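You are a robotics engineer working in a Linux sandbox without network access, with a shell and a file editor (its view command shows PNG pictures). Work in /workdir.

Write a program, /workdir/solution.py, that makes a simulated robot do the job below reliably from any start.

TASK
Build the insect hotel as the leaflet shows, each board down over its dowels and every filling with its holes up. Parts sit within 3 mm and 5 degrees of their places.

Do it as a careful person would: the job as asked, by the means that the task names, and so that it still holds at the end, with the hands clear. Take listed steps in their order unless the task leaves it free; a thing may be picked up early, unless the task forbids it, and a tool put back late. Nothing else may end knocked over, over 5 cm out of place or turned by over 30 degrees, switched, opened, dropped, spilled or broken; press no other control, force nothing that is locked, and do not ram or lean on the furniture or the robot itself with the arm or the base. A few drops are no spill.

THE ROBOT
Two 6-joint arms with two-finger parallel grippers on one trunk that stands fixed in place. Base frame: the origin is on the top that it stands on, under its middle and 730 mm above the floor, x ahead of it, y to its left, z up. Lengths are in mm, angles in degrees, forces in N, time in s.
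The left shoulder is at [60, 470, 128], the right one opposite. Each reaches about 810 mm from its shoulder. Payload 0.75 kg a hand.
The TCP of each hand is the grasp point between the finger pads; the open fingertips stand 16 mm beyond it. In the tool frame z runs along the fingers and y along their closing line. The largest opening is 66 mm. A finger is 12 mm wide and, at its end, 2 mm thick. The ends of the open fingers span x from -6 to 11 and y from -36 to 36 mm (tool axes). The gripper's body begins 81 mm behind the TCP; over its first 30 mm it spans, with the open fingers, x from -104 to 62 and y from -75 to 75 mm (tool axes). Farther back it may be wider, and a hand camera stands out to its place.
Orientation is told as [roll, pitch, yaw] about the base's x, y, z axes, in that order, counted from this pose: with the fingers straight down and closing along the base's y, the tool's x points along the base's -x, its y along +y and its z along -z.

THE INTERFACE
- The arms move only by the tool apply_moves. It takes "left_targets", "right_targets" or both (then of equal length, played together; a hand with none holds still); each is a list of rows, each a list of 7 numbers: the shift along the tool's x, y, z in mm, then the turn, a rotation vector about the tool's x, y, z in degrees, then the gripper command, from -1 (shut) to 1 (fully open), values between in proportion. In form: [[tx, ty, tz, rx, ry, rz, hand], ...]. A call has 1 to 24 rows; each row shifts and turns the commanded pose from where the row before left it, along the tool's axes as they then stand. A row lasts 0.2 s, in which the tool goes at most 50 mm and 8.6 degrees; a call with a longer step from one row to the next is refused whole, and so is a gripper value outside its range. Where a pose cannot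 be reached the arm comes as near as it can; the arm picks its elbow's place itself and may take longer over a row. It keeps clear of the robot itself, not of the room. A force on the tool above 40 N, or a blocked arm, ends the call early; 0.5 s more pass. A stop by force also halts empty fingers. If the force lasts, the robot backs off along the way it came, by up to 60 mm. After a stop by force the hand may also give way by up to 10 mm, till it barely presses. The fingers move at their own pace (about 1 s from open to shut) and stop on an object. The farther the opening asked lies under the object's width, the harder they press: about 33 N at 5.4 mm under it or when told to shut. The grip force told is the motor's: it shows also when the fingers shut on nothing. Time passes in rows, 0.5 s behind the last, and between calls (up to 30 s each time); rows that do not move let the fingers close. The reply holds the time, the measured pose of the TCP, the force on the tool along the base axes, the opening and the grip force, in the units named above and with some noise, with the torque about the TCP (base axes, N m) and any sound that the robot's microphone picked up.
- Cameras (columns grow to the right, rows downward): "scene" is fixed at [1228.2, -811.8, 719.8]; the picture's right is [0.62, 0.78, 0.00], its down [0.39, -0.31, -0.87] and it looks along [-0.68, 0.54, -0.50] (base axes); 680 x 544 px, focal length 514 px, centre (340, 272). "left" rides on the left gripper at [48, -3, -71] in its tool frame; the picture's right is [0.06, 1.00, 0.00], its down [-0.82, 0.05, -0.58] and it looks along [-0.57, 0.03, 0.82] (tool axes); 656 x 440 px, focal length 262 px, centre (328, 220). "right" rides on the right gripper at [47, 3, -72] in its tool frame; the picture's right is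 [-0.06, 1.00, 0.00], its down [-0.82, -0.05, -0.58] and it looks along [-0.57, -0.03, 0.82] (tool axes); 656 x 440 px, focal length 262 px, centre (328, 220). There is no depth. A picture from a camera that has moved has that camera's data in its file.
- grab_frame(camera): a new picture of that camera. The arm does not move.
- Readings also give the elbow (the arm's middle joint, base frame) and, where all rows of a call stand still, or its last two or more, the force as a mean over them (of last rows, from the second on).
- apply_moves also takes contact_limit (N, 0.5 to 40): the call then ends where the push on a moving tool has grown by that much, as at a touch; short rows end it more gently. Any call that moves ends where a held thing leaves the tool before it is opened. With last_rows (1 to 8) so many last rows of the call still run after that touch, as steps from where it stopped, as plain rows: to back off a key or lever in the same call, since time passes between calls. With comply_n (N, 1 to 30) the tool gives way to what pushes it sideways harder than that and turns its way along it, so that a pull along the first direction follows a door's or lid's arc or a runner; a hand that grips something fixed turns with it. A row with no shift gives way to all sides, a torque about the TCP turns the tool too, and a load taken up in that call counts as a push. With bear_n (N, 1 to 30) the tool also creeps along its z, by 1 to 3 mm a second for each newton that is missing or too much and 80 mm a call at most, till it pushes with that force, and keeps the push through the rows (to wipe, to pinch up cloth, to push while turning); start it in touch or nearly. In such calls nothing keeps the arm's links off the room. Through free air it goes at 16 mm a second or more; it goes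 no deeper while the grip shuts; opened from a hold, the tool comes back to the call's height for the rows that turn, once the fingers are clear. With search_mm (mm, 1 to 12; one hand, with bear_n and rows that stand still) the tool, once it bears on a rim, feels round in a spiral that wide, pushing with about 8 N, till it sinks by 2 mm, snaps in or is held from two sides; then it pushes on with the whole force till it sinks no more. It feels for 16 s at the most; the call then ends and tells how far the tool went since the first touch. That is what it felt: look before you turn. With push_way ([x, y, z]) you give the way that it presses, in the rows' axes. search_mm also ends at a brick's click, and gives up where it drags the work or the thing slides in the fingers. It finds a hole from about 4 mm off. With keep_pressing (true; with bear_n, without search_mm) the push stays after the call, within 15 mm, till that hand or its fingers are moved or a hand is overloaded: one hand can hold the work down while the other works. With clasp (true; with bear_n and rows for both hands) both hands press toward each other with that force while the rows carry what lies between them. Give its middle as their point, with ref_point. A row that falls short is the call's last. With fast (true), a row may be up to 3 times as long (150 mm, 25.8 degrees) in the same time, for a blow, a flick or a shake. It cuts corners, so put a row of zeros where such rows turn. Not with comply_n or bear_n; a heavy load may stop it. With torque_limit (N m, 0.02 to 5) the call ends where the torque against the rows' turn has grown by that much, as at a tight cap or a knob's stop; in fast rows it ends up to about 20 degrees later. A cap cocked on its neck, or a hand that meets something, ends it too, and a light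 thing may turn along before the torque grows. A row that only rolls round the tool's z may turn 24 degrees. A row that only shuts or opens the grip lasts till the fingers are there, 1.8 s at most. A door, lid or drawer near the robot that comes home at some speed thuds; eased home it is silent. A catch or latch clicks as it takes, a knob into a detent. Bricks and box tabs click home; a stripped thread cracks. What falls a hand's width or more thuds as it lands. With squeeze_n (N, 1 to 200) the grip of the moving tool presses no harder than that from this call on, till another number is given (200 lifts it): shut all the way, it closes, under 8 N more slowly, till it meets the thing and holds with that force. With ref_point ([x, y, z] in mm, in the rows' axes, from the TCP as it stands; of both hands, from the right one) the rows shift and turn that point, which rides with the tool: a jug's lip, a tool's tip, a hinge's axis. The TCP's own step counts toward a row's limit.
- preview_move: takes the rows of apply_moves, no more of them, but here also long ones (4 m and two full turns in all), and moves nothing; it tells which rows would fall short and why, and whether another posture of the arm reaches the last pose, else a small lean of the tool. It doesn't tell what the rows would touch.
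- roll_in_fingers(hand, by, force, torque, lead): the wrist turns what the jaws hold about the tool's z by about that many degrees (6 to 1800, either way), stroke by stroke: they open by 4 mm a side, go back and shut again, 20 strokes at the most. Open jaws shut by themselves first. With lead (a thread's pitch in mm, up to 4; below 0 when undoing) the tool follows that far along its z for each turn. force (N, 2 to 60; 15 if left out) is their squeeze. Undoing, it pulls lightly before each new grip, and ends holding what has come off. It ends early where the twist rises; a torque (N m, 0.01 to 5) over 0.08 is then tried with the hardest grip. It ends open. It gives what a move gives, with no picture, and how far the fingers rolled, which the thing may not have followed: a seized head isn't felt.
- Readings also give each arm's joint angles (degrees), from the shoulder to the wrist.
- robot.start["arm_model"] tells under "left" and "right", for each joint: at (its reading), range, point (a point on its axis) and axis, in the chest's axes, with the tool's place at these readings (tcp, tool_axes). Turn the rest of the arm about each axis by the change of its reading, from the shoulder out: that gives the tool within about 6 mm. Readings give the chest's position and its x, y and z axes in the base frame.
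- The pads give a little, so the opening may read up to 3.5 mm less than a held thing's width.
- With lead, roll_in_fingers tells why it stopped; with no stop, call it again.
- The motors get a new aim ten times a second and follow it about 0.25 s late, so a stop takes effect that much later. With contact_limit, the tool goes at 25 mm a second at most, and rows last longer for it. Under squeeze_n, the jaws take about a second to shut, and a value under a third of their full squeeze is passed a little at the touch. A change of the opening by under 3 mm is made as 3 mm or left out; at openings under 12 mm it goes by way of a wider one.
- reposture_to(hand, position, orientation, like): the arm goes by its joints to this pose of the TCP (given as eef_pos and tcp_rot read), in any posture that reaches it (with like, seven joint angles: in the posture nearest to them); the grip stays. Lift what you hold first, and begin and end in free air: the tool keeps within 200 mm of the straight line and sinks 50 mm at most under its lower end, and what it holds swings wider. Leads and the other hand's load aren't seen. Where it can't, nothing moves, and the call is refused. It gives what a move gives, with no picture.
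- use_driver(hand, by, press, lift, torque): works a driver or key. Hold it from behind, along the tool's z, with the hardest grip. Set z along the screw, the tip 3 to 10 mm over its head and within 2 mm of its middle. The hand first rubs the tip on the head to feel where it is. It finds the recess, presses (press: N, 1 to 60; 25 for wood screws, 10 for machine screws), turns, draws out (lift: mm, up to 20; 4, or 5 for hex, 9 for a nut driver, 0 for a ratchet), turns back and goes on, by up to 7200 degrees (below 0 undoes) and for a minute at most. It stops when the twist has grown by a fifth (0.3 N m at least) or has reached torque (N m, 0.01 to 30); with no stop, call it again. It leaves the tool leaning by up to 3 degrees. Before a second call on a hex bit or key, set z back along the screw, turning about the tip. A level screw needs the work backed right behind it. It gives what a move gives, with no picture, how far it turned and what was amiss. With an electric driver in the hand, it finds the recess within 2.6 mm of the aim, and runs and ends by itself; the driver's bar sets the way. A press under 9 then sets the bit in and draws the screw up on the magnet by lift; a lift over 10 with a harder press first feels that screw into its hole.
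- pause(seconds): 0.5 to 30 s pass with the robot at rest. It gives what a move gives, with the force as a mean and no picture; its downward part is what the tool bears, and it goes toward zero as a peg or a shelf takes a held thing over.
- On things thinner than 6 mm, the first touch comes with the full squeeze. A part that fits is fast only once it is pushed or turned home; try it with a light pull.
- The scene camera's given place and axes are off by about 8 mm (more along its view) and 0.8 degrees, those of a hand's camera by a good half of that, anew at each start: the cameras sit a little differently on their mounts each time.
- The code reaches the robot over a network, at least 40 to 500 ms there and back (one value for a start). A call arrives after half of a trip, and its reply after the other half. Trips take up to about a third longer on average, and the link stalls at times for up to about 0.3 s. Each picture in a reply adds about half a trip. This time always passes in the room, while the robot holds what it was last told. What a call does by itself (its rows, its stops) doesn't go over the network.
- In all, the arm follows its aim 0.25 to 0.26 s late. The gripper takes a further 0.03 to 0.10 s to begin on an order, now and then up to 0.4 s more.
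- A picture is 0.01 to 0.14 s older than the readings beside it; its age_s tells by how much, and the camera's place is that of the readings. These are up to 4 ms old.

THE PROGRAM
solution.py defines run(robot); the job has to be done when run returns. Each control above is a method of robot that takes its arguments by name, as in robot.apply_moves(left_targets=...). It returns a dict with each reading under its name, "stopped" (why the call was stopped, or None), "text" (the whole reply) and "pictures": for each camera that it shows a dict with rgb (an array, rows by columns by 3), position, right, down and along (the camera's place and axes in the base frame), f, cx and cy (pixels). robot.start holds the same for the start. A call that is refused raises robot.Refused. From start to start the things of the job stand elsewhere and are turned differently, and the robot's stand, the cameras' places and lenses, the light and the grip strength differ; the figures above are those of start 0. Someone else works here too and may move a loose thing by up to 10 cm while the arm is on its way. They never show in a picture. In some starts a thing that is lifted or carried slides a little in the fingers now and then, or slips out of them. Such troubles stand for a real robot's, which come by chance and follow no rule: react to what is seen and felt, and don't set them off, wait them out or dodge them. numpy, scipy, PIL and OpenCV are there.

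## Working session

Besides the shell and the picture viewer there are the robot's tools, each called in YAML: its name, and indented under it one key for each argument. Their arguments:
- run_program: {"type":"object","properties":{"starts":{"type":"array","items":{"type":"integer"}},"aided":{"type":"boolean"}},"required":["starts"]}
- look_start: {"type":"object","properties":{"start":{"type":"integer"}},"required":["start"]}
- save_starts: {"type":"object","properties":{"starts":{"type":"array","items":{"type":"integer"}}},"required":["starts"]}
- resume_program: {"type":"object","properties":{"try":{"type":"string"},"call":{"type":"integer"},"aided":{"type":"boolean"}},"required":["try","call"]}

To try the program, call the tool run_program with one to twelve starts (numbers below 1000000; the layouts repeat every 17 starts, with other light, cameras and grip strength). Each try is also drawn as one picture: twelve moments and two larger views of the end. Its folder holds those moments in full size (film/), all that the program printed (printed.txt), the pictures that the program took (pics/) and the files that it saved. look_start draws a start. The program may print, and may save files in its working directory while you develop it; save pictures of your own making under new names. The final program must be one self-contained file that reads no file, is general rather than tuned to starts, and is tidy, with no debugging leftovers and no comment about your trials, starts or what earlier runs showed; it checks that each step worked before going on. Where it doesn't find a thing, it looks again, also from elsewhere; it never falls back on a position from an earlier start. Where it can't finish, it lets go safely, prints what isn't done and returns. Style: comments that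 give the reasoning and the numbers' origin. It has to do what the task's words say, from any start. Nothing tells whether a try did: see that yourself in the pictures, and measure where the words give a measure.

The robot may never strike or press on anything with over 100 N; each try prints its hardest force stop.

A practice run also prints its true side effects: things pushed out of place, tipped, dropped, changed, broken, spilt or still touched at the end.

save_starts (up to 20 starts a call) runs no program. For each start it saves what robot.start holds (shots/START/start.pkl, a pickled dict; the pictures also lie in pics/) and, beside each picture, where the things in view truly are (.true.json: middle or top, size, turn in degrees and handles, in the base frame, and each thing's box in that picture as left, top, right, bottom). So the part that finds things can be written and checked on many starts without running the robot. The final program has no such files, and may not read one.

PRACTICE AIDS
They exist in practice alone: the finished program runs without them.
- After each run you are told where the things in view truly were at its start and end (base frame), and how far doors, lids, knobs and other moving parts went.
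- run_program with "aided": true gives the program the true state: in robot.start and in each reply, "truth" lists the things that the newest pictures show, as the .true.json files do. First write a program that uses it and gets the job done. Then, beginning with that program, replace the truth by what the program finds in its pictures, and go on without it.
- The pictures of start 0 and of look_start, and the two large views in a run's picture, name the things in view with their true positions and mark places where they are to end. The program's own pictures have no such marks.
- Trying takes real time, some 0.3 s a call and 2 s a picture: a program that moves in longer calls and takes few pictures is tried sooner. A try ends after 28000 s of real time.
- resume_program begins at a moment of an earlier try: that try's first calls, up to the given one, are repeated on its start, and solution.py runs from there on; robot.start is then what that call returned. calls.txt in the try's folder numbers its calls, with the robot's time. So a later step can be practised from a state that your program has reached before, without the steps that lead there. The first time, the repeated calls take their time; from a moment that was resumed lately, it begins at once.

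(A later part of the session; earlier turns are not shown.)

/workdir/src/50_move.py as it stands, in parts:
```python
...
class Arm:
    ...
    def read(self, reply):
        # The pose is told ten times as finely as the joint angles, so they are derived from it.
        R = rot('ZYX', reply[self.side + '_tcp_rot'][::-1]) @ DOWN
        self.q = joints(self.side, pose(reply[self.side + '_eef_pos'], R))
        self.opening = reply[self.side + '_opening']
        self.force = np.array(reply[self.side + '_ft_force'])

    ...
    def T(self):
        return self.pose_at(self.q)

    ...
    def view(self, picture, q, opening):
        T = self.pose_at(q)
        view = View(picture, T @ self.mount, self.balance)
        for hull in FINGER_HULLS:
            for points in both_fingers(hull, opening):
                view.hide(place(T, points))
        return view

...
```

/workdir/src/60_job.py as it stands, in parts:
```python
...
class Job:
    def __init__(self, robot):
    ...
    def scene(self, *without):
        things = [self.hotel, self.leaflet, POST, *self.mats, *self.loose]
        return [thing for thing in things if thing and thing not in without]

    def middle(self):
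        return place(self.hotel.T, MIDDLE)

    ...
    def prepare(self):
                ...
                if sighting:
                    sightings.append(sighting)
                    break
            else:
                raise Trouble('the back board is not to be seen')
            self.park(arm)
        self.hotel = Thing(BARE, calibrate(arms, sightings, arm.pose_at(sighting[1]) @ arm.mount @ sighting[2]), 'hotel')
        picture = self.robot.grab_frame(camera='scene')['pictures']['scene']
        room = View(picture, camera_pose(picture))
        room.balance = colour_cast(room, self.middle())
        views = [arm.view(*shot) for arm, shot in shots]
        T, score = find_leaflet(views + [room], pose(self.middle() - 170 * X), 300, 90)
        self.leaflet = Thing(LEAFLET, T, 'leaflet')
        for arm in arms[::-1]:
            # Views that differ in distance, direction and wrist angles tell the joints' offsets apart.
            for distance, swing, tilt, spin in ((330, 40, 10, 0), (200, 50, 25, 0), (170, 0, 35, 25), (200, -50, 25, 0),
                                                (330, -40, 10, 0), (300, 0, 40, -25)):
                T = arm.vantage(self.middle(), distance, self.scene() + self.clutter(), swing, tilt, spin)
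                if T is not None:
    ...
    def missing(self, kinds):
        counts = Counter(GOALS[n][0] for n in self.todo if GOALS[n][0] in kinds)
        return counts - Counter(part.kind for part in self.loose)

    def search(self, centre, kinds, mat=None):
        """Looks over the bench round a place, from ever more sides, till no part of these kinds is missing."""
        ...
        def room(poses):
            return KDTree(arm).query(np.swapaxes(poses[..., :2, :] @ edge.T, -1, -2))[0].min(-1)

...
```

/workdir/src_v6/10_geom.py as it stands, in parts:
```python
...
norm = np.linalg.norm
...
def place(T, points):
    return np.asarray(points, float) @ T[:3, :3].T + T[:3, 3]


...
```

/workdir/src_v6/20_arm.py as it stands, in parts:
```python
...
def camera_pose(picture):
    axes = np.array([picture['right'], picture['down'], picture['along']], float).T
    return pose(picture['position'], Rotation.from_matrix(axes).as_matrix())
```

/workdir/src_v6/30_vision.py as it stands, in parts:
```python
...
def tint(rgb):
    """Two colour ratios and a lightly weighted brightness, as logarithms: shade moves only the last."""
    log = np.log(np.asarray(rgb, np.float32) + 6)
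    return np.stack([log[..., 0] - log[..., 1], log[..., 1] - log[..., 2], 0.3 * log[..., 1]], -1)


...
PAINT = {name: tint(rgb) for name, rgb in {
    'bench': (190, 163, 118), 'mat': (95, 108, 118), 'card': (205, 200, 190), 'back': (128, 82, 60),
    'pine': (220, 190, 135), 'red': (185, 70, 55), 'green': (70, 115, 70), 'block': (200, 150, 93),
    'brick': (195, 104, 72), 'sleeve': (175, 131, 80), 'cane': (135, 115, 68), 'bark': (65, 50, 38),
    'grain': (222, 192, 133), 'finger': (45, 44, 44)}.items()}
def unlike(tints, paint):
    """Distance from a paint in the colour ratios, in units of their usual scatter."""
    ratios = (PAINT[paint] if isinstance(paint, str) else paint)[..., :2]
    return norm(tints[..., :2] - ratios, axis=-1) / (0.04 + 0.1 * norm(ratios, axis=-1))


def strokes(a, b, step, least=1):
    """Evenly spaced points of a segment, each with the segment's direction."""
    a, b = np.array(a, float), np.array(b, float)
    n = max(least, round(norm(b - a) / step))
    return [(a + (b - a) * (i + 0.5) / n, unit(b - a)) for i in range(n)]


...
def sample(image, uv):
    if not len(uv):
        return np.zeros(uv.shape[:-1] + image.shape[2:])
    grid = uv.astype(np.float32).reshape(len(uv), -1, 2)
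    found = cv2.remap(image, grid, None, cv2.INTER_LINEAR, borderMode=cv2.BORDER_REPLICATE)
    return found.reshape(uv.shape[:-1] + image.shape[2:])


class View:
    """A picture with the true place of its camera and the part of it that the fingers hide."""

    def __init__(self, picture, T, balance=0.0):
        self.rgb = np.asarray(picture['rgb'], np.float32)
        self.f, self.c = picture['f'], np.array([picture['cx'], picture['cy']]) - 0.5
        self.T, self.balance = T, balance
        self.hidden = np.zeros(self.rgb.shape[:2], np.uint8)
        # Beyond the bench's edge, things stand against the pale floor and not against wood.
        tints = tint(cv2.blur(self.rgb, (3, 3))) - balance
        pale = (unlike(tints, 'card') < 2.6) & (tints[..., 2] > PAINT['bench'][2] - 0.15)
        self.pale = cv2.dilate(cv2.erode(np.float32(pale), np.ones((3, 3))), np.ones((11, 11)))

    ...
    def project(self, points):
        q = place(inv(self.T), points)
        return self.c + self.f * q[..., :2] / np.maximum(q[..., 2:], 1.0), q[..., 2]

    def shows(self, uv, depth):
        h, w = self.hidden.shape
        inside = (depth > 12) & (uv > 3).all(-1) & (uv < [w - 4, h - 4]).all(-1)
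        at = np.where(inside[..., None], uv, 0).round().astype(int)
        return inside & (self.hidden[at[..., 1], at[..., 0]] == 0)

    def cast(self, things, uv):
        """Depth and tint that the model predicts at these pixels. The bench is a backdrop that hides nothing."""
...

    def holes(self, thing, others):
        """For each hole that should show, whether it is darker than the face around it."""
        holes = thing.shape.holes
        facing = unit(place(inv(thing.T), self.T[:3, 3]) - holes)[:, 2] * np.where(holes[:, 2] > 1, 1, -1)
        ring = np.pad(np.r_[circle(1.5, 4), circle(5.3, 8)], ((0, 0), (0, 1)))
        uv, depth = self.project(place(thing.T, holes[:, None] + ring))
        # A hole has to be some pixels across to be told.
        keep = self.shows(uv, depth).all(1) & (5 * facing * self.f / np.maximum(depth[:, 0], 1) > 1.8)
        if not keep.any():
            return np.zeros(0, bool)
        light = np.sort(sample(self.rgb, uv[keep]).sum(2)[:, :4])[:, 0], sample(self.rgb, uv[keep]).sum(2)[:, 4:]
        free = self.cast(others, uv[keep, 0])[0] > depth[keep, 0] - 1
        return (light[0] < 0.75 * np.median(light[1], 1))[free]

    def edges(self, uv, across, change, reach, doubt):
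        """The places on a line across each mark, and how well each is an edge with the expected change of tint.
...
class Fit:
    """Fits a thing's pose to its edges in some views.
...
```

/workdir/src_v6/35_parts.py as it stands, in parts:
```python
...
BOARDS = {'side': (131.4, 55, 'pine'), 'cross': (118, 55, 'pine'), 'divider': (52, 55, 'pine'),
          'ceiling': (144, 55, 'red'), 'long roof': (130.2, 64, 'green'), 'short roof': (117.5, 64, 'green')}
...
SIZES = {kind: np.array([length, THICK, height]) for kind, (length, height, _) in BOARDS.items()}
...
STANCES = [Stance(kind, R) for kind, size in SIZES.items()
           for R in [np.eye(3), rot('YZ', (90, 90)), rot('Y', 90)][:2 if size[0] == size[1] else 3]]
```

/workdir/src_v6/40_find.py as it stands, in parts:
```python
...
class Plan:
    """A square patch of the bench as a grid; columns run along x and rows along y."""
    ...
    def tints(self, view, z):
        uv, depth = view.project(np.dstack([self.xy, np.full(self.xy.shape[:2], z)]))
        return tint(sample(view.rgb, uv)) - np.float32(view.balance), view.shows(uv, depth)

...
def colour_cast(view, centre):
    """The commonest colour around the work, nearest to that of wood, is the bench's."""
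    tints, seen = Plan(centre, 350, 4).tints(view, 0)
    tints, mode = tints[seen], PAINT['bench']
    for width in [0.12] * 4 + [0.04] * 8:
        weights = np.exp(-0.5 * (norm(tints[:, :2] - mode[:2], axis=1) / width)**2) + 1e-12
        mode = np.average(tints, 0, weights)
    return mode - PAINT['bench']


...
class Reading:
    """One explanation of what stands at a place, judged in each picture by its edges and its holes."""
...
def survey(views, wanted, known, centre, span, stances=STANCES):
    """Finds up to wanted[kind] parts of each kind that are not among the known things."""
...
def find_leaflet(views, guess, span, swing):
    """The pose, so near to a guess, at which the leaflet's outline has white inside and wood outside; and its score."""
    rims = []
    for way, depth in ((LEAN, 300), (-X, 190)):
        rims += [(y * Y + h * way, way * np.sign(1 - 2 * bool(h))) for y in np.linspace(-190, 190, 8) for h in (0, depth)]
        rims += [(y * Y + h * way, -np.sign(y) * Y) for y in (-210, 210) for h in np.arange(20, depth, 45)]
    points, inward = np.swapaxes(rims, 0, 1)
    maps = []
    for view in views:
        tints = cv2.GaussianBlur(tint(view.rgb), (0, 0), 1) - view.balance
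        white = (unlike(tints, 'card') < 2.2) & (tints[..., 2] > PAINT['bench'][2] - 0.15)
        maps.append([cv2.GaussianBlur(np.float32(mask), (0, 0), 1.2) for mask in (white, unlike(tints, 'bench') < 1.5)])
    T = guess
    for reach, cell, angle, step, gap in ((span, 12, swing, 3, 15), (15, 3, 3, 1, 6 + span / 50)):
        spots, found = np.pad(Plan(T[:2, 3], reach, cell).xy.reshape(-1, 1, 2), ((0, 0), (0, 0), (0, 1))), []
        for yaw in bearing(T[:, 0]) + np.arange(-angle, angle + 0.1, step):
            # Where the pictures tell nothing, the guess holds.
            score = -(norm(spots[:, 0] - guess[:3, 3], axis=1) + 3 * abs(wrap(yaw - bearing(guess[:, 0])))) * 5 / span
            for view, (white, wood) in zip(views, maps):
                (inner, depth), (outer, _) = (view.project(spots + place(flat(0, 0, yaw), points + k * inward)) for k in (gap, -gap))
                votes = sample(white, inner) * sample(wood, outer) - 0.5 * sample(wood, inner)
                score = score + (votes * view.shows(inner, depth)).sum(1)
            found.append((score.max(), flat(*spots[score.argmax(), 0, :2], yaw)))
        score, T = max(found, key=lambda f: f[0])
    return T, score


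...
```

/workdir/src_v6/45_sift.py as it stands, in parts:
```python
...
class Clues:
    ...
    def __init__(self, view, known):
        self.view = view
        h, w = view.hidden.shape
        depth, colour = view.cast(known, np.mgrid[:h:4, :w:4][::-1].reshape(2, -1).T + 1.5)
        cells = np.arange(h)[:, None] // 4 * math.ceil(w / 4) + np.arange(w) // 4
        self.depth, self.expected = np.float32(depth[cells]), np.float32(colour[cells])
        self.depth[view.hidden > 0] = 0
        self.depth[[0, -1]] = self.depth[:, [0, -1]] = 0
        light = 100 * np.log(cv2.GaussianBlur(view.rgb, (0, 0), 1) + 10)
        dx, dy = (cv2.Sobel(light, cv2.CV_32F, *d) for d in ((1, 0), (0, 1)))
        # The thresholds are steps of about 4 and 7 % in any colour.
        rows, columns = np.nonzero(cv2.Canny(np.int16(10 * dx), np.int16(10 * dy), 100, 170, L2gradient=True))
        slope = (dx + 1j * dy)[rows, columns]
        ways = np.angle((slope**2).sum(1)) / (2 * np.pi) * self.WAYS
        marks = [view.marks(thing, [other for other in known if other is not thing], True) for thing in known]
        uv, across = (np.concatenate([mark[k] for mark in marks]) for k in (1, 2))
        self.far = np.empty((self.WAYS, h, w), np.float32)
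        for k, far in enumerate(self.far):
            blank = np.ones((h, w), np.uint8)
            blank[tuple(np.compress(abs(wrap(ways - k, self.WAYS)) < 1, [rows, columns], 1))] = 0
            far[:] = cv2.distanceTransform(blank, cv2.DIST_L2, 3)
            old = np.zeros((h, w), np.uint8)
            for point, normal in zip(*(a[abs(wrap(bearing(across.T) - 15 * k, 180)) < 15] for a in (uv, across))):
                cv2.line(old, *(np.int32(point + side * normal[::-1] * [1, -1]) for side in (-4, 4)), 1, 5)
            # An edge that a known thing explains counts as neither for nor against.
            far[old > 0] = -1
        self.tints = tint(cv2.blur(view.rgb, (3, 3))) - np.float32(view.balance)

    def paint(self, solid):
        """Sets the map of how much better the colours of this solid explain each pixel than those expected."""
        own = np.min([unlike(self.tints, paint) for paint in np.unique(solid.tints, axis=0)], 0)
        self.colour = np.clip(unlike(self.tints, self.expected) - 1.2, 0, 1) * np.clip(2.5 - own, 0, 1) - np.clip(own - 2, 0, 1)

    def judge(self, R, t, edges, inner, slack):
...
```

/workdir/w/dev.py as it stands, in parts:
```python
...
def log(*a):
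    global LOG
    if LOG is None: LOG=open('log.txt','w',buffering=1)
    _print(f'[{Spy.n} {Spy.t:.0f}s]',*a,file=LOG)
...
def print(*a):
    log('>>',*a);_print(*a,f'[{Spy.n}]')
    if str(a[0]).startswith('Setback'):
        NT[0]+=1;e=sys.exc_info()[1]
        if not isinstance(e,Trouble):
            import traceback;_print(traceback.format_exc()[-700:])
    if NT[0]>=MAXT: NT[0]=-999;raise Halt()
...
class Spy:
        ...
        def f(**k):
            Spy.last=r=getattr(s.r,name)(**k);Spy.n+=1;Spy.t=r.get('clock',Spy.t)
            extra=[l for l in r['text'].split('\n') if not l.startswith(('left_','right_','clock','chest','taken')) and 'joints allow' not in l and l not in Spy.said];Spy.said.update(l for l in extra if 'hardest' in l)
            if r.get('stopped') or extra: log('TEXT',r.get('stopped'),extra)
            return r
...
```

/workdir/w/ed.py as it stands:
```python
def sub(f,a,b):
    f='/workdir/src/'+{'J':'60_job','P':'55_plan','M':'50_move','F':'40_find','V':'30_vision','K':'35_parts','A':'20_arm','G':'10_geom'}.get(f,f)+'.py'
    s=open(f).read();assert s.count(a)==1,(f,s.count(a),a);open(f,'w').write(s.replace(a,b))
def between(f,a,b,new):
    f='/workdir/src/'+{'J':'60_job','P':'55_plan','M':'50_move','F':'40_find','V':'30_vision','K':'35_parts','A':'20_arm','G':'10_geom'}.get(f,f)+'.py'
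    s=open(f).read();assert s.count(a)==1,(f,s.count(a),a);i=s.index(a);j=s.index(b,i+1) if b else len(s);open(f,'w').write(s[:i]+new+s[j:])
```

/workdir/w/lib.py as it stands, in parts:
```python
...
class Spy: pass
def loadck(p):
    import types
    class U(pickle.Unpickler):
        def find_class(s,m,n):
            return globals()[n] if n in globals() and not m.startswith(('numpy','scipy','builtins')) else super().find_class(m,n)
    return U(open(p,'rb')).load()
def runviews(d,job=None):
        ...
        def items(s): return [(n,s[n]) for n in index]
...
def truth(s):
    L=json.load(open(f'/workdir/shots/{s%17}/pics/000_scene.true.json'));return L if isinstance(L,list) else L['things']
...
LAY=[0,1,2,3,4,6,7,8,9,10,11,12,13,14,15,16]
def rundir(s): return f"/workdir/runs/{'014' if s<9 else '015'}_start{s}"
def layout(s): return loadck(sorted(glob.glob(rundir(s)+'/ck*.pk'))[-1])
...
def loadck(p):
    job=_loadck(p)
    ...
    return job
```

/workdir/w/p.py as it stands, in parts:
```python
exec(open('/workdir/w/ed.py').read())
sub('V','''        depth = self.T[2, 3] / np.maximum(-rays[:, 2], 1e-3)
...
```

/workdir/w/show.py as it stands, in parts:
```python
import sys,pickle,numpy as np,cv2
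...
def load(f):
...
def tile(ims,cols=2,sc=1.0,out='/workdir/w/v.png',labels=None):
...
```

```bash
cd /workdir; export OMP_NUM_THREADS=1 OPENBLAS_NUM_THREADS=1; cat > w/a3.py <<'E'
exec(open('/workdir/w/lib.py').read())
rows=[]
dirs=[(s,f'shots/{s}') for s in [*range(17),*range(100,140)]]+[(s,f'runs/034_start{s}') for s in (34,35,37,38,40,41,42,43,44,46,48,49)]
for s,d in dirs:
    if not os.path.exists(d+'/pics/000_right.png'): continue
    for side in ('right','left'):
        im=show.load(d+f'/pics/000_{side}.png').astype(float);top=im[:170]
        t=tint(cv2.blur(top,(3,3))).reshape(-1,3);w=(t[:,0]>0.0)&(t[:,1]>0.15)&(t[:,2]>1.2)
        g=cv2.GaussianBlur(top[...,1],(0,0),1);noise=np.median(abs(top[...,1]-g))
        rows.append((s,side,(top[...,0]>=252).mean(),np.median(top.reshape(-1,3)[w],0) if w.any() else np.zeros(3),noise,im))
rows.sort(key=lambda r:-r[3][0])
for r in rows[:14]+rows[-8:]: print(r[0],r[0]%17,r[1],round(r[2],2),r[3],round(r[4],2))
print(len(rows),np.percentile([r[3][0] for r in rows],[5,25,50,75,95]))
sel=rows[:8]+rows[-4:]
show.tile([r[5].astype('u1') for r in sel],4,0.5,labels=[f'{r[0]} {r[1]}' for r in sel])
E
python3 w/a3.py
```

```text
34 0 right 0.81 [255. 253. 177.] 0.65
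106 4 left 0.5 [252. 188. 127.] 0.75
11 11 left 0.32 [250. 214. 156.] 0.86
138 2 left 0.25 [250. 206. 152.] 1.03
130 11 left 0.26 [248. 210. 157.] 0.56
118 16 right 0.01 [230. 180. 125.] 0.84
3 3 right 0.28 [229. 181. 126.] 1.03
101 16 left 0.22 [225. 177. 124.] 0.77
135 16 left 0.08 [224. 189. 145.] 0.57
15 15 right 0.01 [223. 181. 130.] 1.26
12 12 right 0.0 [222. 185. 135.] 0.59
117 15 right 0.0 [220. 191. 145.] 0.53
117 15 left 0.03 [220. 187. 142.] 0.98
108 6 right 0.0 [219. 186. 137.] 1.3
38 4 right 0.0 [142. 116.  89.] 0.57
4 4 right 0.0 [141. 121.  87.] 0.45
41 7 right 0.0 [139. 119.  88.] 0.49
43 9 left 0.0 [139. 112.  74.] 0.74
127 8 right 0.0 [134.  97.  67.] 0.86
41 7 left 0.0 [133. 107.  80.] 0.56
131 12 left 0.0 [131. 108.  80.] 1.04
2 2 left 0.0 [125. 103.  72.] 0.58
134 [141.65 165.   184.5  202.   226.4 ]
```

View /workdir/w/v.png

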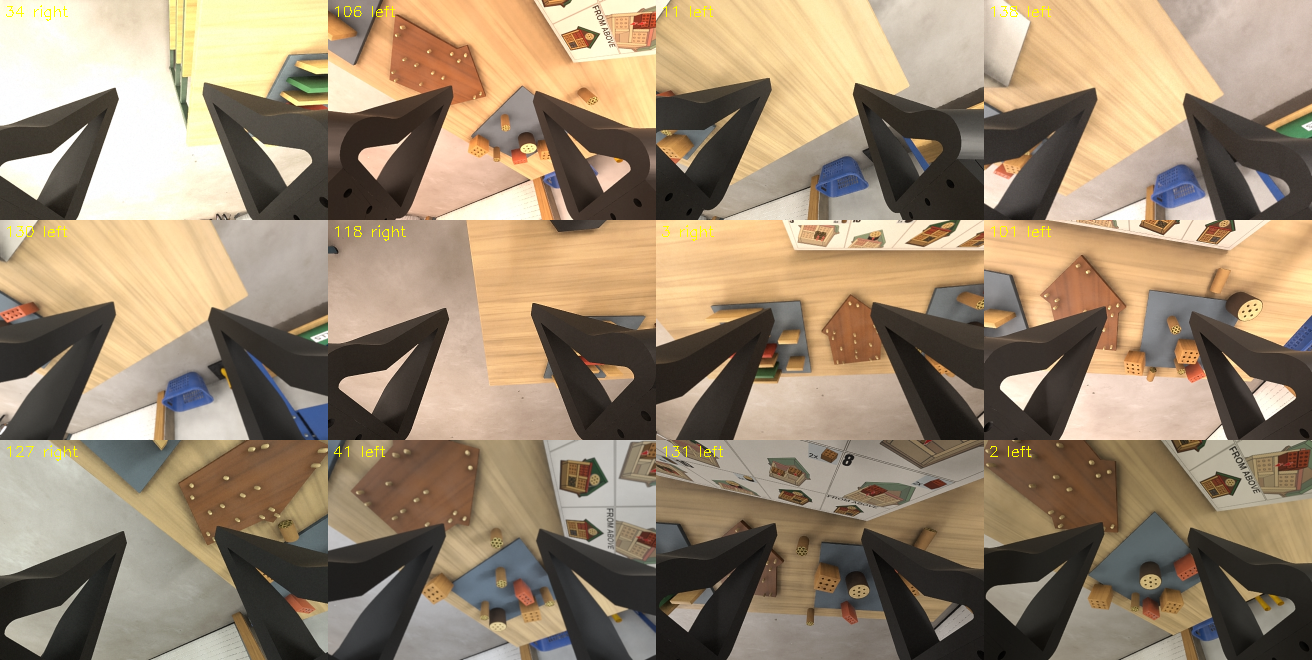

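```bash
cd /workdir; export OMP_NUM_THREADS=1 OPENBLAS_NUM_THREADS=1; cat > w/a3.py <<'E'
exec(open('/workdir/w/lib.py').read())
d='runs/034_start34';job=loadck(d+'/ck0050.pk');V=runviews(d,job)
print(job.right.balance,job.left.balance,[(n,V[n].side[0]) for n in V if n<60])
ns=[n for n in V if n<51 and V[n].side=='right']
for n in ns:
    v=V[n];t,seen=Plan((450,0),350,4).tints(v,0);uv,_=v.project(np.dstack([Plan((450,0),350,4).xy,np.zeros((175,175))]));rgb=sample(v.rgb,uv)[seen]
    t=tint(rgb);w=(t[:,1]>.2)&(t[:,2]>1.45);ok=w&(rgb.max(1)<245)
    print(n,np.median(rgb[w],0),(rgb[w]>250).mean(0),ok.sum(),np.median(t[ok],0))
show.tile([V[n].rgb.astype('u1') for n in (ns[0],ns[2],ns[-7],ns[-5])],2,1)
E
python3 w/a3.py
```

```text
[-0.02  0.06  0.09] [-0.    0.   -0.03] [(3, 'r'), (7, 'l'), (11, 'l'), (13, 'l'), (15, 'l'), (17, 'l'), (19, 'l'), (21, 'l'), (24, 'r'), (26, 'r'), (28, 'r'), (30, 'r'), (32, 'r'), (34, 'r'), (36, 'r'), (38, 'r'), (40, 'r'), (42, 'r'), (44, 'r'), (46, 'r'), (48, 'r'), (50, 'r'), (53, 'l'), (55, 'l'), (57, 'l'), (59, 'l')]
3 [250.84 209.67 143.03] [0.51 0.03 0.  ] 5151 [0.23 0.41 1.51]
24 [251.02 207.84 143.91] [0.51 0.09 0.  ] 4000 [0.36 0.42 1.5 ]
26 [246.83 198.18 135.05] [0.48 0.19 0.  ] 3530 [0.37 0.43 1.5 ]
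28 [252.62 223.58 153.38] [0.56 0.22 0.  ] 3157 [0.37 0.42 1.5 ]
30 [253.4  231.5  159.03] [0.62 0.34 0.  ] 2855 [0.38 0.42 1.51]
32 [253.38 238.72 165.45] [0.62 0.4  0.  ] 2918 [0.35 0.39 1.51]
34 [251.82 218.18 148.6 ] [0.53 0.26 0.  ] 3687 [0.37 0.43 1.5 ]
36 [253.44 230.43 158.31] [0.66 0.24 0.  ] 3100 [0.24 0.41 1.52]
38 [253.59 223.02 153.03] [0.66 0.15 0.  ] 1703 [0.19 0.38 1.56]
40 [254.   245.35 167.84] [0.75 0.38 0.  ] 834 [0.21 0.42 1.52]
42 [252.28 215.86 148.54] [0.56 0.13 0.  ] 3841 [0.29 0.42 1.51]
44 [253.46 226.19 154.77] [0.66 0.18 0.  ] 2083 [0.19 0.41 1.55]
46 [251.15 204.11 130.08] [0.51 0.31 0.  ] 2380 [0.38 0.44 1.5 ]
48 [253.78 247.57 172.01] [0.69 0.48 0.  ] 2902 [0.37 0.43 1.53]
50 [251.8  215.22 140.54] [0.52 0.39 0.  ] 372 [-0.31  0.48  1.54]
```

View /workdir/w/v.png

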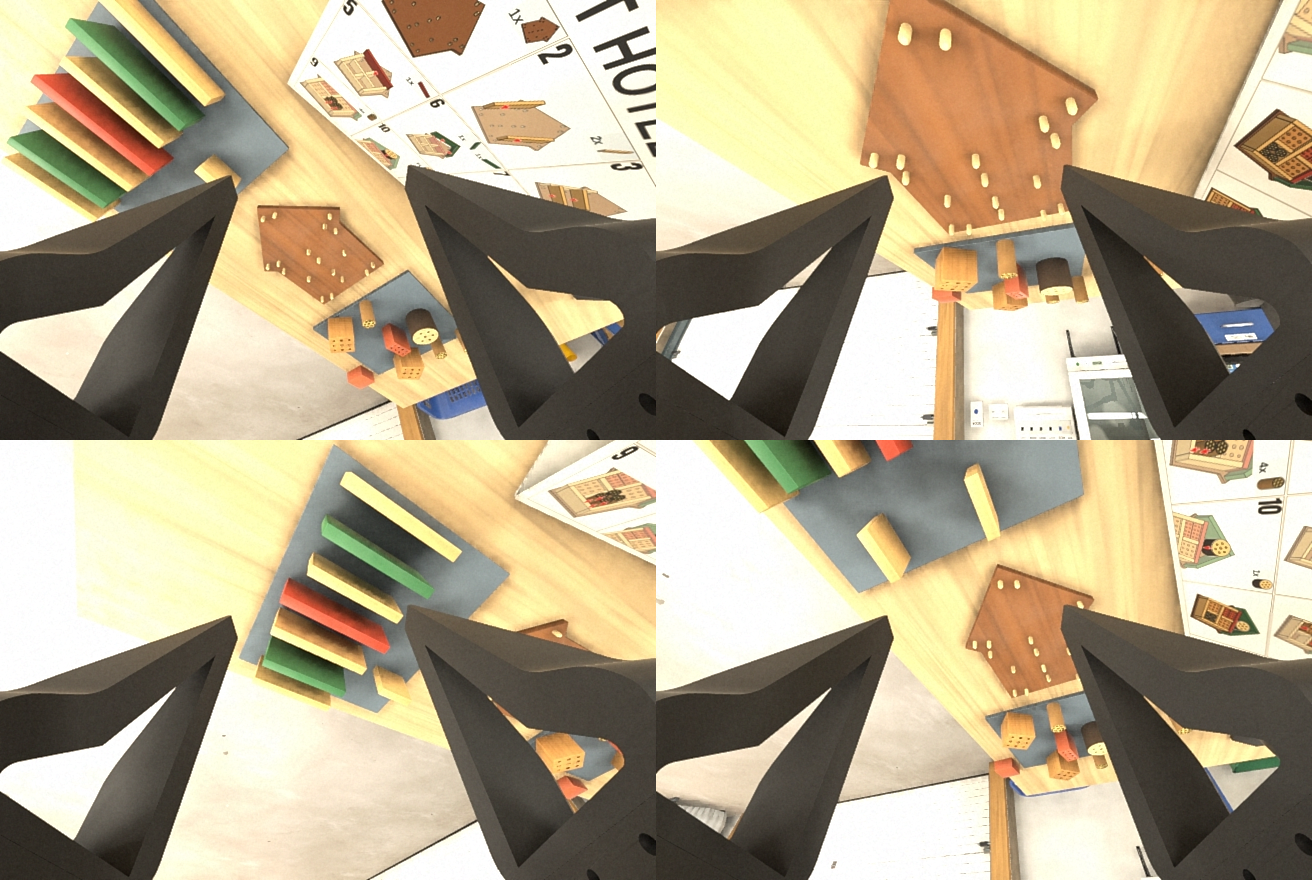

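```bash
cd /workdir; export OMP_NUM_THREADS=1 OPENBLAS_NUM_THREADS=1; cat > w/p1.py <<'E'
exec(open('/workdir/w/ed.py').read())
sub('V','''def strokes(a, b, step''','''def unclipped(rgb, balance):
    """Restores red and green where a bright picture has cut them off. What is not white there is wood.

    In all these woods red exceeds green by about half as much as green exceeds blue.
    """
    def mended(channel, guess):
        return channel + np.clip((channel - 244) / 8, 0, 1) * np.maximum(guess - channel, 0)

    red, green, blue = np.moveaxis(np.asarray(rgb, np.float32), -1, 0)
    green = mended(green, blue * np.exp((PAINT['bench'] + balance)[1] * np.clip((245 - blue) / 30, 0, 1)))
    red = mended(red, green * np.sqrt((green + 6) / (blue + 6)) * np.exp(balance[0] - balance[1] / 2))
    return np.dstack([red, green, blue]).astype(np.float32)


def strokes(a, b, step''')
sub('V','''    def __init__(self, picture, T, balance=0.0):
        self.rgb = np.asarray(picture['rgb'], np.float32)
''','''    def __init__(self, picture, T, balance=np.zeros(3)):
        self.rgb = unclipped(picture['rgb'], balance)
''')
sub('V','''        tints = tint(cv2.blur(self.rgb, (3, 3))) - balance
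        pale = (unlike(tints, 'card') < 2.6) & (tints[..., 2] > PAINT['bench'][2] - 0.15)
''','''        pale = (unlike(self.tints, 'card') < 2.6) & (self.tints[..., 2] > PAINT['bench'][2] - 0.15)
''')
sub('V','''        # Beyond the bench's edge, things''','''        self.tints = tint(cv2.blur(self.rgb, (3, 3))) - np.float32(balance)
        # Beyond the bench's edge, things''')
sub('V','''    def holes(self, thing, others):''','''    def colouring(self, thing, others):
        """For points all over what shows of a thing, how unlike its paint the picture is."""
        solid = thing.shape.solids[0]
        uv, depth = self.project(place(thing.T, solid.centre + 0.7 * (solid.edges[::3, 0] - solid.centre)))
        uv = uv[self.shows(uv, depth)]
        depth, paint = self.cast([thing], uv)
        return unlike(sample(self.tints, uv), paint)[self.cast(others, uv)[0] > depth]

    def holes(self, thing, others):''')
sub('45_sift','''        self.tints = tint(cv2.blur(view.rgb, (3, 3))) - np.float32(view.balance)
''','')
sub('45_sift','''        own = np.min([unlike(self.tints, paint) for paint in np.unique(solid.tints, axis=0)], 0)
        self.colour = np.clip(unlike(self.tints, self.expected) - 1.2, 0, 1) * np.clip(2.5 - own, 0, 1) - np.clip(own - 2, 0, 1)
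''','''        own = np.min([unlike(self.view.tints, paint) for paint in np.unique(solid.tints, axis=0)], 0)
        odd = np.clip(unlike(self.view.tints, self.expected) - 1.2, 0, 1)
        self.colour = odd * np.clip(2.5 - own, 0, 1) - np.clip(own - 2, 0, 1)
''')
sub('F','''    tints, mode = tints[seen], PAINT['bench']
    for width in [0.12] * 4 + [0.04] * 8:
        weights = np.exp(-0.5 * (norm(tints[:, :2] - mode[:2], axis=1) / width)**2) + 1e-12
        mode = np.average(tints, 0, weights)
    return mode - PAINT['bench']
''','''    tints, mode = tints[seen] + view.balance, PAINT['bench']
    # Where red is cut off, only the brightness tells anything.
    sound = np.where(tints[:, 0] + tints[:, 2] / 0.3 < np.log(252), 1, 0.02)
    for width in [0.12] * 4 + [0.04] * 8:
        weights = np.exp(-0.5 * (norm(tints[:, :2] - mode[:2], axis=1) / width)**2) + 1e-12
        mode = np.r_[np.average(tints[:, :2], 0, weights * sound), np.average(tints[:, 2], 0, weights)]
    return mode - PAINT['bench']
''')
sub('J','''        room = View(picture, camera_pose(picture))
        room.balance = colour_cast(room, self.middle())
''','''        room = View(picture, camera_pose(picture), colour_cast(View(picture, camera_pose(picture)), self.middle()))
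''')
sub('F','''        tints = cv2.GaussianBlur(tint(view.rgb), (0, 0), 1) - view.balance
        white = (unlike(tints, 'card') < 2.2) & (tints[..., 2] > PAINT['bench'][2] - 0.15)
        maps.append([cv2.GaussianBlur(np.float32(mask), (0, 0), 1.2) for mask in (white, unlike(tints, 'bench') < 1.5)])
''','''        white = (unlike(view.tints, 'card') < 2.2) & (view.tints[..., 2] > PAINT['bench'][2] - 0.15)
        maps.append([cv2.GaussianBlur(np.float32(mask), (0, 0), 1.2) for mask in (white, unlike(view.tints, 'bench') < 1.5)])
''')
E
python3 w/p1.py; cat >> w/lib.py <<'E'
import re
def datasets():
    return [(s,rundir(s)) for s in LAY]+[(int(d.split('start')[1]),d) for d in sorted(glob.glob('/workdir/runs/03[4-9]_start*')+glob.glob('/workdir/runs/04?_start*')) if os.path.exists(d+'/ck0034.pk') or len(glob.glob(d+'/ck00[23]?.pk'))]
def explored(d):
    """job after prepare (balance redone), rack views, tray views"""
    cks=sorted(glob.glob(d+'/ck*.pk'));L=open(d+'/log.txt').read()
    n0=int(re.search(r'\[(\d+) \S+ STEP explore',L)[1]);m=re.search(r'\[(\d+) \S+ STEP bring_hotel',L);n1=int(m[1]) if m else 10**6
    job=loadck([c for c in cks if int(c[-7:-3])<=n1][-1]);V=runviews(d,job)
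    for arm in (job.right,job.left):
        n=[n for n in V if V[n].side==arm.side][0] if arm is job.left else min(V)
        arm.balance=np.zeros(3);arm.balance=colour_cast(V[n],(450,0))
    views=[V[n] for n in V if n0<n<=n1]
    return job,[v for v in views if v.side=='right'],[v for v in views if v.side=='left']
def centre_of(t): return place(t.T,SIZES[t.kind][2]/2*Z)
def matches(t,true,tol=14):
    return any(o.kind==t.kind and norm(centre_of(o)-centre_of(t))<tol and abs(abs(o.T[2,:3])@SIZES[o.kind]-abs(t.T[2,:3])@SIZES[t.kind])<16 for o in true)
E
sed -i 's/n=\[n for n in V if V\[n\].side==arm.side\]\[0\] if arm is job.left else min(V)/n=next(n for n in V if V[n].side==arm.side)/' w/lib.py
cat > w/f1.py <<'E'
exec(open('/workdir/w/lib.py').read())
ROWS=[];_init=Reading.__init__
def init(s,kind,T,views,others):
    _init(s,kind,T,views,others)
    if s.share<0.35 or s.count<=25: return
    fits=[Fit(s.thing,[v],others,(1,1,1,.3,.3,.3),(3,2),doubt=.4) for v in views]
    c=np.concatenate([v.colouring(s.thing,others) for v in views])
    ROWS.append(dict(s=S,kind=kind,true=matches(s.thing,TRUE,9),T=s.thing.T,share=s.share,count=s.count,share1=sum(len(f.found) for f in fits)/max(1,sum(f.count for f in fits)),c=c,holes=s.holes,whole=s.whole,good=s.good,
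       near=min(norm(centre_of(o)-centre_of(s.thing)) for o in TRUE)))
Reading.__init__=init
for S,d in datasets()[int(sys.argv[1])::2]:
    job,rack,tray=explored(d);TRUE=layout(S%17).loose;job.loose=[];t=time.time();out=[]
    for views,kinds,c in ((rack,BOARDS,job.mats[0].T[:3,3]),(tray,SIZES.keys()-BOARDS.keys(),job.mats[1].T[:3,3])):
        st=[x for x in STANCES if x.upright or x.kind not in BOARDS]
        job.loose+=survey(views[:4],job.missing(kinds),job.scene(),c,270,st)
    print(S,len(rack),len(tray),job.right.balance,job.left.balance,'missed',[(o.kind,centre_of(o).round().tolist()) for o in TRUE if not matches(o,job.loose)],'false',[(o.kind,centre_of(o).round().tolist()) for o in job.loose if not matches(o,TRUE)],round(time.time()-t),flush=True)
pickle.dump(ROWS,open(f'/tmp/rows{sys.argv[1]}.pk','wb'))
E
(python3 w/f1.py 0 > /tmp/a.txt 2>&1 & python3 w/f1.py 1 > /tmp/b.txt 2>&1; wait); cat /tmp/a.txt /tmp/b.txt
```

```text
Traceback (most recent call last):
  File "/workdir/w/f1.py", line 12, in <module>
    job,rack,tray=explored(d);TRUE=layout(S%17).loose;job.loose=[];t=time.time();out=[]
                  ~~~~~~~~^^^
  File "<string>", line 70, in explored
TypeError: 'NoneType' object is not subscriptable
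Traceback (most recent call last):
  File "/workdir/w/f1.py", line 12, in <module>
    job,rack,tray=explored(d);TRUE=layout(S%17).loose;job.loose=[];t=time.time();out=[]
                  ~~~~~~~~^^^
  File "<string>", line 70, in explored
TypeError: 'NoneType' object is not subscriptable
```

```bash
cd /workdir; ls runs/014_start0 runs/015_start9 | tr '\n' ' '; grep -v "travel\|fit" runs/014_start0/log.txt | head -5; ls -d runs/0[2-3]*_start* | tr '\n' ' '
```

```text
runs/014_start0: calls.txt ck0064.pk film film.png log.txt ov pics printed.txt shots.pk solution.py  runs/015_start9: calls.txt ck0060.pk film film.png log.txt ov pics printed.txt shots.pk solution.py [1 2s] r rise 5 [ 338. -708.  326.] err [ 1.7 -0.3 -3.8  0.4  0.5  0.1] dq [15 50 14 -2  1  5] F [-5.   3.2 -5.9] op 66.0 
[5 13s] l rise 6 [373. 191. 326.] err [ 0.9 -1.3 -4.   0.4  0.4 -0. ] dq [-7 45 15  4 -4 -5] F [-6.1  5.9 -6.6] op 66.0 
[64 274s] CHECKPOINT 64
[64 274s] >> 17 [34, 50, 63]
runs/020_start1 runs/021_start1 runs/022_start1 runs/023_start1 runs/024_start1 runs/025_start1 runs/026_start0 runs/026_start2 runs/027_start11 runs/027_start3 runs/027_start4 runs/027_start9 runs/028_start11 runs/028_start3 runs/028_start4 runs/028_start9 runs/029_start11 runs/029_start3 runs/029_start4 runs/029_start9 runs/030_start17 runs/030_start18 runs/030_start20 runs/030_start23 runs/030_start24 runs/030_start25 runs/030_start27 runs/031_start20 runs/032_start20 runs/033_start23 runs/034_start34 runs/034_start35 runs/034_start37 runs/034_start38 runs/034_start40 runs/034_start41 runs/034_start42 runs/034_start43 runs/034_start44 runs/034_start46 runs/034_start48 runs/034_start49 
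```

```bash
cd /workdir; export OMP_NUM_THREADS=1 OPENBLAS_NUM_THREADS=1; python3 - <<'E'
s=open('/workdir/w/lib.py').read()
a=s.index("def datasets():");b=s.index("def explored")
s=s[:a]+'''def datasets():
    more=[d for d in sorted(glob.glob('/workdir/runs/0[3-9]?_start*')) if 'STEP explore' in open(d+'/log.txt').read() and 'STEP bring_hotel' in open(d+'/log.txt').read()]
    return [(s,rundir(s)) for s in LAY]+[(int(d.split('start')[1]),d) for d in more]
'''+s[b:]
s=s.replace("""n0=int(re.search(r'\\[(\\d+) \\S+ STEP explore',L)[1]);""","""n0=int((re.search(r'\\[(\\d+) \\S+ STEP explore',L) or re.search(r'>> \\d+ \\[(\\d+),',L))[1]);""")
open('/workdir/w/lib.py','w').write(s)
E
(python3 w/f1.py 0 > /tmp/a.txt 2>&1 & python3 w/f1.py 1 > /tmp/b.txt 2>&1; wait); cat /tmp/a.txt /tmp/b.txt
```

```text
Traceback (most recent call last):
  File "/workdir/w/f1.py", line 15, in <module>
    job.loose+=survey(views[:4],job.missing(kinds),job.scene(),c,270,st)
                                ~~~~~~~~~~~^^^^^^^
  File "/workdir/src/60_job.py", line 109, in missing
    counts = Counter(GOALS[n][0] for n in self.todo if GOALS[n][0] in kinds)
                                          ^^^^^^^^^
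AttributeError: 'Job' object has no attribute 'todo'
Traceback (most recent call last):
  File "/workdir/w/f1.py", line 15, in <module>
    job.loose+=survey(views[:4],job.missing(kinds),job.scene(),c,270,st)
                                ~~~~~~~~~~~^^^^^^^
  File "/workdir/src/60_job.py", line 109, in missing
    counts = Counter(GOALS[n][0] for n in self.todo if GOALS[n][0] in kinds)
                                          ^^^^^^^^^
AttributeError: 'Job' object has no attribute 'todo'
```

```bash
cd /workdir; export OMP_NUM_THREADS=1 OPENBLAS_NUM_THREADS=1; sed -i 's/    views=\[V\[n\] for n in V if n0<n<=n1\]/    views=[V[n] for n in V if n0<n<=n1];job.todo=list(range(18))/' w/lib.py
(python3 w/f1.py 0 > /tmp/a.txt 2>&1 & python3 w/f1.py 1 > /tmp/b.txt 2>&1; wait); cat /tmp/a.txt /tmp/b.txt
```

```text
0 8 6 [ 0.01 -0.05 -0.06] [ 0.   -0.03 -0.08] missed [('reeds', [295.0, 333.0, 24.0])] false [('cross', [666.0, -313.0, 36.0])] 25
2 4 4 [ 0.05  0.07 -0.08] [ 0.01  0.04 -0.08] missed [] false [] 19
4 5 4 [-0.   -0.   -0.07] [ 0.01  0.02 -0.07] missed [] false [] 21
7 4 4 [ 0.01 -0.06 -0.05] [-0.01 -0.07  0.01] missed [] false [] 18
9 8 4 [ 0.07  0.02 -0.07] [ 0.08  0.02 -0.03] missed [('side', [564.0, -124.0, -6.0])] false [('cross', [708.0, -340.0, 37.0])] 20
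11 4 4 [ 0.04  0.02 -0.  ] [0.02 0.02 0.01] missed [('divider', [353.0, -126.0, -3.0])] false [] 22
13 5 6 [ 0.09  0.05 -0.05] [-0.02 -0.02 -0.04] missed [('side', [67.0, -52.0, -7.0]), ('reeds', [450.0, 292.0, 24.0])] false [('side', [44.0, -153.0, 35.0])] 24
15 4 5 [ 0.05  0.02 -0.01] [ 0.04  0.02 -0.04] missed [] false [] 25
17 4 6 [ 0.01  0.02 -0.02] [ 0.   -0.    0.03] missed [('reeds', [295.0, 333.0, 24.0])] false [('cross', [665.0, -312.0, 35.0])] 22
20 4 4 [ 0.04  0.02 -0.03] [ 0.02 -0.03 -0.05] missed [('reeds', [353.0, 353.0, 13.0])] false [('reeds', [287.0, 119.0, 18.0])] 17
24 4 4 [ 0.02 -0.01 -0.08] [ 0.01 -0.03 -0.08] missed [] false [] 17
27 4 6 [ 0.08  0.07 -0.1 ] [ 0.05  0.02 -0.09] missed [('log', [555.0, 286.0, 33.0])] false [('cross', [707.0, -368.0, 36.0])] 25
35 4 4 [ 0.04  0.05 -0.03] [ 0.03  0.02 -0.07] missed [] false [] 19
38 4 4 [ 0.13  0.09 -0.07] [ 0.04  0.04 -0.07] missed [] false [] 24
41 4 4 [-0.   -0.03 -0.06] [-0.02 -0.06 -0.03] missed [] false [] 16
43 4 4 [ 0.06  0.05 -0.09] [ 0.06  0.05 -0.1 ] missed [('side', [564.0, -124.0, -6.0])] false [('cross', [710.0, -341.0, 33.0])] 18
46 4 10 [ 0.08  0.02 -0.08] [ 0.04 -0.01 -0.06] missed [('reeds', [400.0, 388.0, 13.0])] false [] 25
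49 6 4 [ 0.03 -0.03 -0.06] [ 0.01 -0.03 -0.03] missed [('side', [404.0, -336.0, 34.0])] false [('cross', [403.0, -328.0, 37.0])] 24
1 4 4 [ 0.02  0.02 -0.02] [ 0.07  0.01 -0.01] missed [] false [] 23
3 4 5 [0.08 0.06 0.  ] [0.01 0.01 0.04] missed [('reeds', [353.0, 353.0, 13.0])] false [('reeds', [275.0, 109.0, 27.0])] 23
6 4 8 [ 0.01 -0.02 -0.05] [-0.04 -0.06 -0.01] missed [] false [] 28
8 4 4 [ 0.03 -0.01 -0.04] [ 0.09  0.02 -0.09] missed [] false [] 23
10 8 4 [ 0.04  0.   -0.1 ] [ 0.03 -0.02 -0.04] missed [] false [('cross', [707.0, -366.0, 38.0])] 22
12 4 5 [0.03 0.   0.  ] [ 0.03 -0.01 -0.02] missed [] false [] 21
14 4 4 [ 0.   -0.   -0.02] [-0.12 -0.12 -0.01] missed [] false [] 20
16 5 4 [-0.01  0.01  0.02] [0.02 0.01 0.02] missed [] false [] 20
18 4 10 [ 0.07 -0.02 -0.01] [ 0.05 -0.03 -0.04] missed [('reeds', [392.0, 385.0, 13.0])] false [] 22
23 4 6 [ 0.04  0.04 -0.04] [ 0.01  0.02 -0.03] missed [('reeds', [330.0, 283.0, 23.0])] false [] 20
25 4 4 [ 0.07  0.09 -0.02] [-0.02 -0.16  0.01] missed [('log', [584.0, 211.0, 32.0]), ('brick', [529.0, 285.0, 32.0]), ('block', [653.0, 290.0, 32.0]), ('block', [578.0, 65.0, 30.0]), ('reeds', [628.0, 163.0, 31.0]), ('brick', [745.0, 249.0, 31.0]), ('reeds', [583.0, 361.0, 33.0]), ('reeds', [479.0, 105.0, 13.0]), ('reeds', [427.0, 216.0, 32.0])] false [] 17
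34 8 6 [0.05 0.05 0.08] [-0.    0.   -0.03] missed [('ceiling', [540.0, -309.0, 36.0]), ('reeds', [295.0, 333.0, 24.0])] false [('cross', [666.0, -312.0, 36.0])] 24
37 4 6 [-0.03 -0.01  0.  ] [ 0.01 -0.01 -0.01] missed [('reeds', [353.0, 353.0, 13.0])] false [] 23
40 4 10 [ 0.   -0.01 -0.08] [-0.02 -0.03 -0.04] missed [('reeds', [330.0, 283.0, 23.0])] false [('reeds', [411.0, 364.0, 12.0]), ('reeds', [339.0, 180.0, 27.0])] 20
42 4 4 [ 0.09  0.06 -0.02] [ 0.04  0.03 -0.08] missed [] false [] 18
44 4 4 [ 0.02 -0.02 -0.03] [-0.02 -0.07 -0.02] missed [] false [('cross', [706.0, -367.0, 38.0])] 21
48 4 4 [-0.01 -0.03 -0.07] [ 0.08 -0.   -0.08] missed [('brick', [661.0, 460.0, 27.0])] false [] 26
```

```bash
cd /workdir; export OMP_NUM_THREADS=1 OPENBLAS_NUM_THREADS=1; cat > w/a1.py <<'E'
exec(open('/workdir/w/lib.py').read())
print(truth(0)[3],{t['name'] for t in truth(0)})
NAME={'side board':'side','cross board':'cross','divider':'divider','ceiling':'ceiling','long roof':'long roof','short roof':'short roof','block':'block','brick':'brick','reed':'reeds'}
G={}
for s in LAY:
    L=[(k,np.array(t['centre'],float),t.get('tilt',0)) for t in truth(s) for n,k in NAME.items() if n in t['name']]
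    ex=[]
    for S,d in datasets():
        if S%17==s:
            job=explored(d)[0]
            ex+=[(t.kind,centre_of(t),round(np.degrees(np.arccos(t.T[2,2])))) for t in job.loose if t.kind in ('reeds','log') and not any(k==t.kind and norm(c-centre_of(t))<16 for k,c,_ in L)]
    U=[]
    for e in ex:
        m=[u for u in U if u[0]==e[0] and norm(u[1]-e[1])<16]
        if m: m[0][3]+=1
        else: U.append([*e,1])
    print(s,len(L),[(u[0],u[1].round().tolist(),u[2],u[3]) for u in U]);G[s]=(L,U)
pickle.dump(G,open('/tmp/G.pk','wb'))
E
python3 w/a1.py
```

```text
{'name': 'hotel cross board', 'centre': [490.0, -308.0, 37.0], 'size': [118.0, 12.0, 55.0], 'yaw': 88.0, 'tilt': 0, 'foot_top_z': [9.0, 64.0], 'box': [278, 314, 326, 356]} {'hotel divider', 'hotel back board', 'clay nest brick', 'hotel side board', 'hotel ceiling board', 'short roof board', 'drilled nest block', 'reed bundle', 'hotel cross board', 'long roof board'}
0 15 [('log', [452.0, 322.0, 35.0], 1, 3), ('reeds', [295.0, 333.0, 24.0], 1, 3), ('reeds', [462.0, 406.0, 34.0], 0, 3)]
1 15 [('log', [436.0, 220.0, 32.0], 3, 3), ('reeds', [392.0, 385.0, 13.0], 88, 2), ('reeds', [336.0, 197.0, 20.0], 1, 3)]
2 15 [('log', [565.0, 213.0, 36.0], 0, 1), ('reeds', [488.0, 341.0, 14.0], 89, 1), ('reeds', [581.0, 369.0, 35.0], 0, 1)]
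3 15 [('log', [512.0, 224.0, 34.0], 1, 3), ('reeds', [409.0, 163.0, 33.0], 0, 3), ('reeds', [353.0, 353.0, 13.0], 86, 2), ('reeds', [287.0, 119.0, 18.0], 89, 1)]
4 15 [('log', [642.0, 244.0, 34.0], 1, 2), ('reeds', [460.0, 382.0, 23.0], 2, 2), ('reeds', [590.0, 390.0, 33.0], 0, 2)]
6 15 [('log', [650.0, 276.0, 34.0], 1, 3), ('reeds', [406.0, 263.0, 12.0], 89, 3), ('reeds', [330.0, 283.0, 23.0], 2, 3)]
7 15 [('log', [700.0, 194.0, 35.0], 0, 3), ('reeds', [572.0, 321.0, 35.0], 0, 3), ('reeds', [404.0, 155.0, 23.0], 1, 3)]
8 15 [('log', [584.0, 211.0, 32.0], 0, 3), ('reeds', [583.0, 361.0, 33.0], 1, 3), ('reeds', [427.0, 216.0, 32.0], 1, 3)]
9 15 [('log', [531.0, 287.0, 33.0], 1, 2), ('reeds', [403.0, 302.0, 12.0], 90, 2), ('reeds', [465.0, 161.0, 30.0], 0, 2)]
10 15 [('log', [555.0, 286.0, 33.0], 1, 3), ('reeds', [385.0, 195.0, 20.0], 3, 3), ('reeds', [510.0, 382.0, 32.0], 1, 3)]
11 15 [('log', [575.0, 211.0, 35.0], 1, 1), ('reeds', [572.0, 322.0, 35.0], 0, 1), ('reeds', [414.0, 165.0, 26.0], 1, 1)]
12 15 [('log', [542.0, 255.0, 36.0], 1, 2), ('reeds', [400.0, 388.0, 13.0], 88, 1), ('reeds', [438.0, 100.0, 21.0], 3, 2)]
13 15 [('log', [591.0, 222.0, 34.0], 0, 1), ('reeds', [538.0, 391.0, 13.0], 90, 1), ('reeds', [450.0, 292.0, 24.0], 1, 1)]
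14 15 [('log', [527.0, 321.0, 34.0], 1, 2), ('reeds', [601.0, 428.0, 32.0], 0, 2), ('reeds', [351.0, 373.0, 24.0], 0, 2)]
15 15 [('log', [504.0, 307.0, 34.0], 1, 2), ('reeds', [608.0, 445.0, 32.0], 2, 2), ('reeds', [368.0, 196.0, 17.0], 1, 2)]
16 15 [('log', [383.0, 323.0, 34.0], 1, 1), ('reeds', [453.0, 168.0, 31.0], 1, 1), ('reeds', [338.0, 253.0, 12.0], 89, 1), ('reeds', [671.0, 152.0, 17.0], 88, 1)]
```

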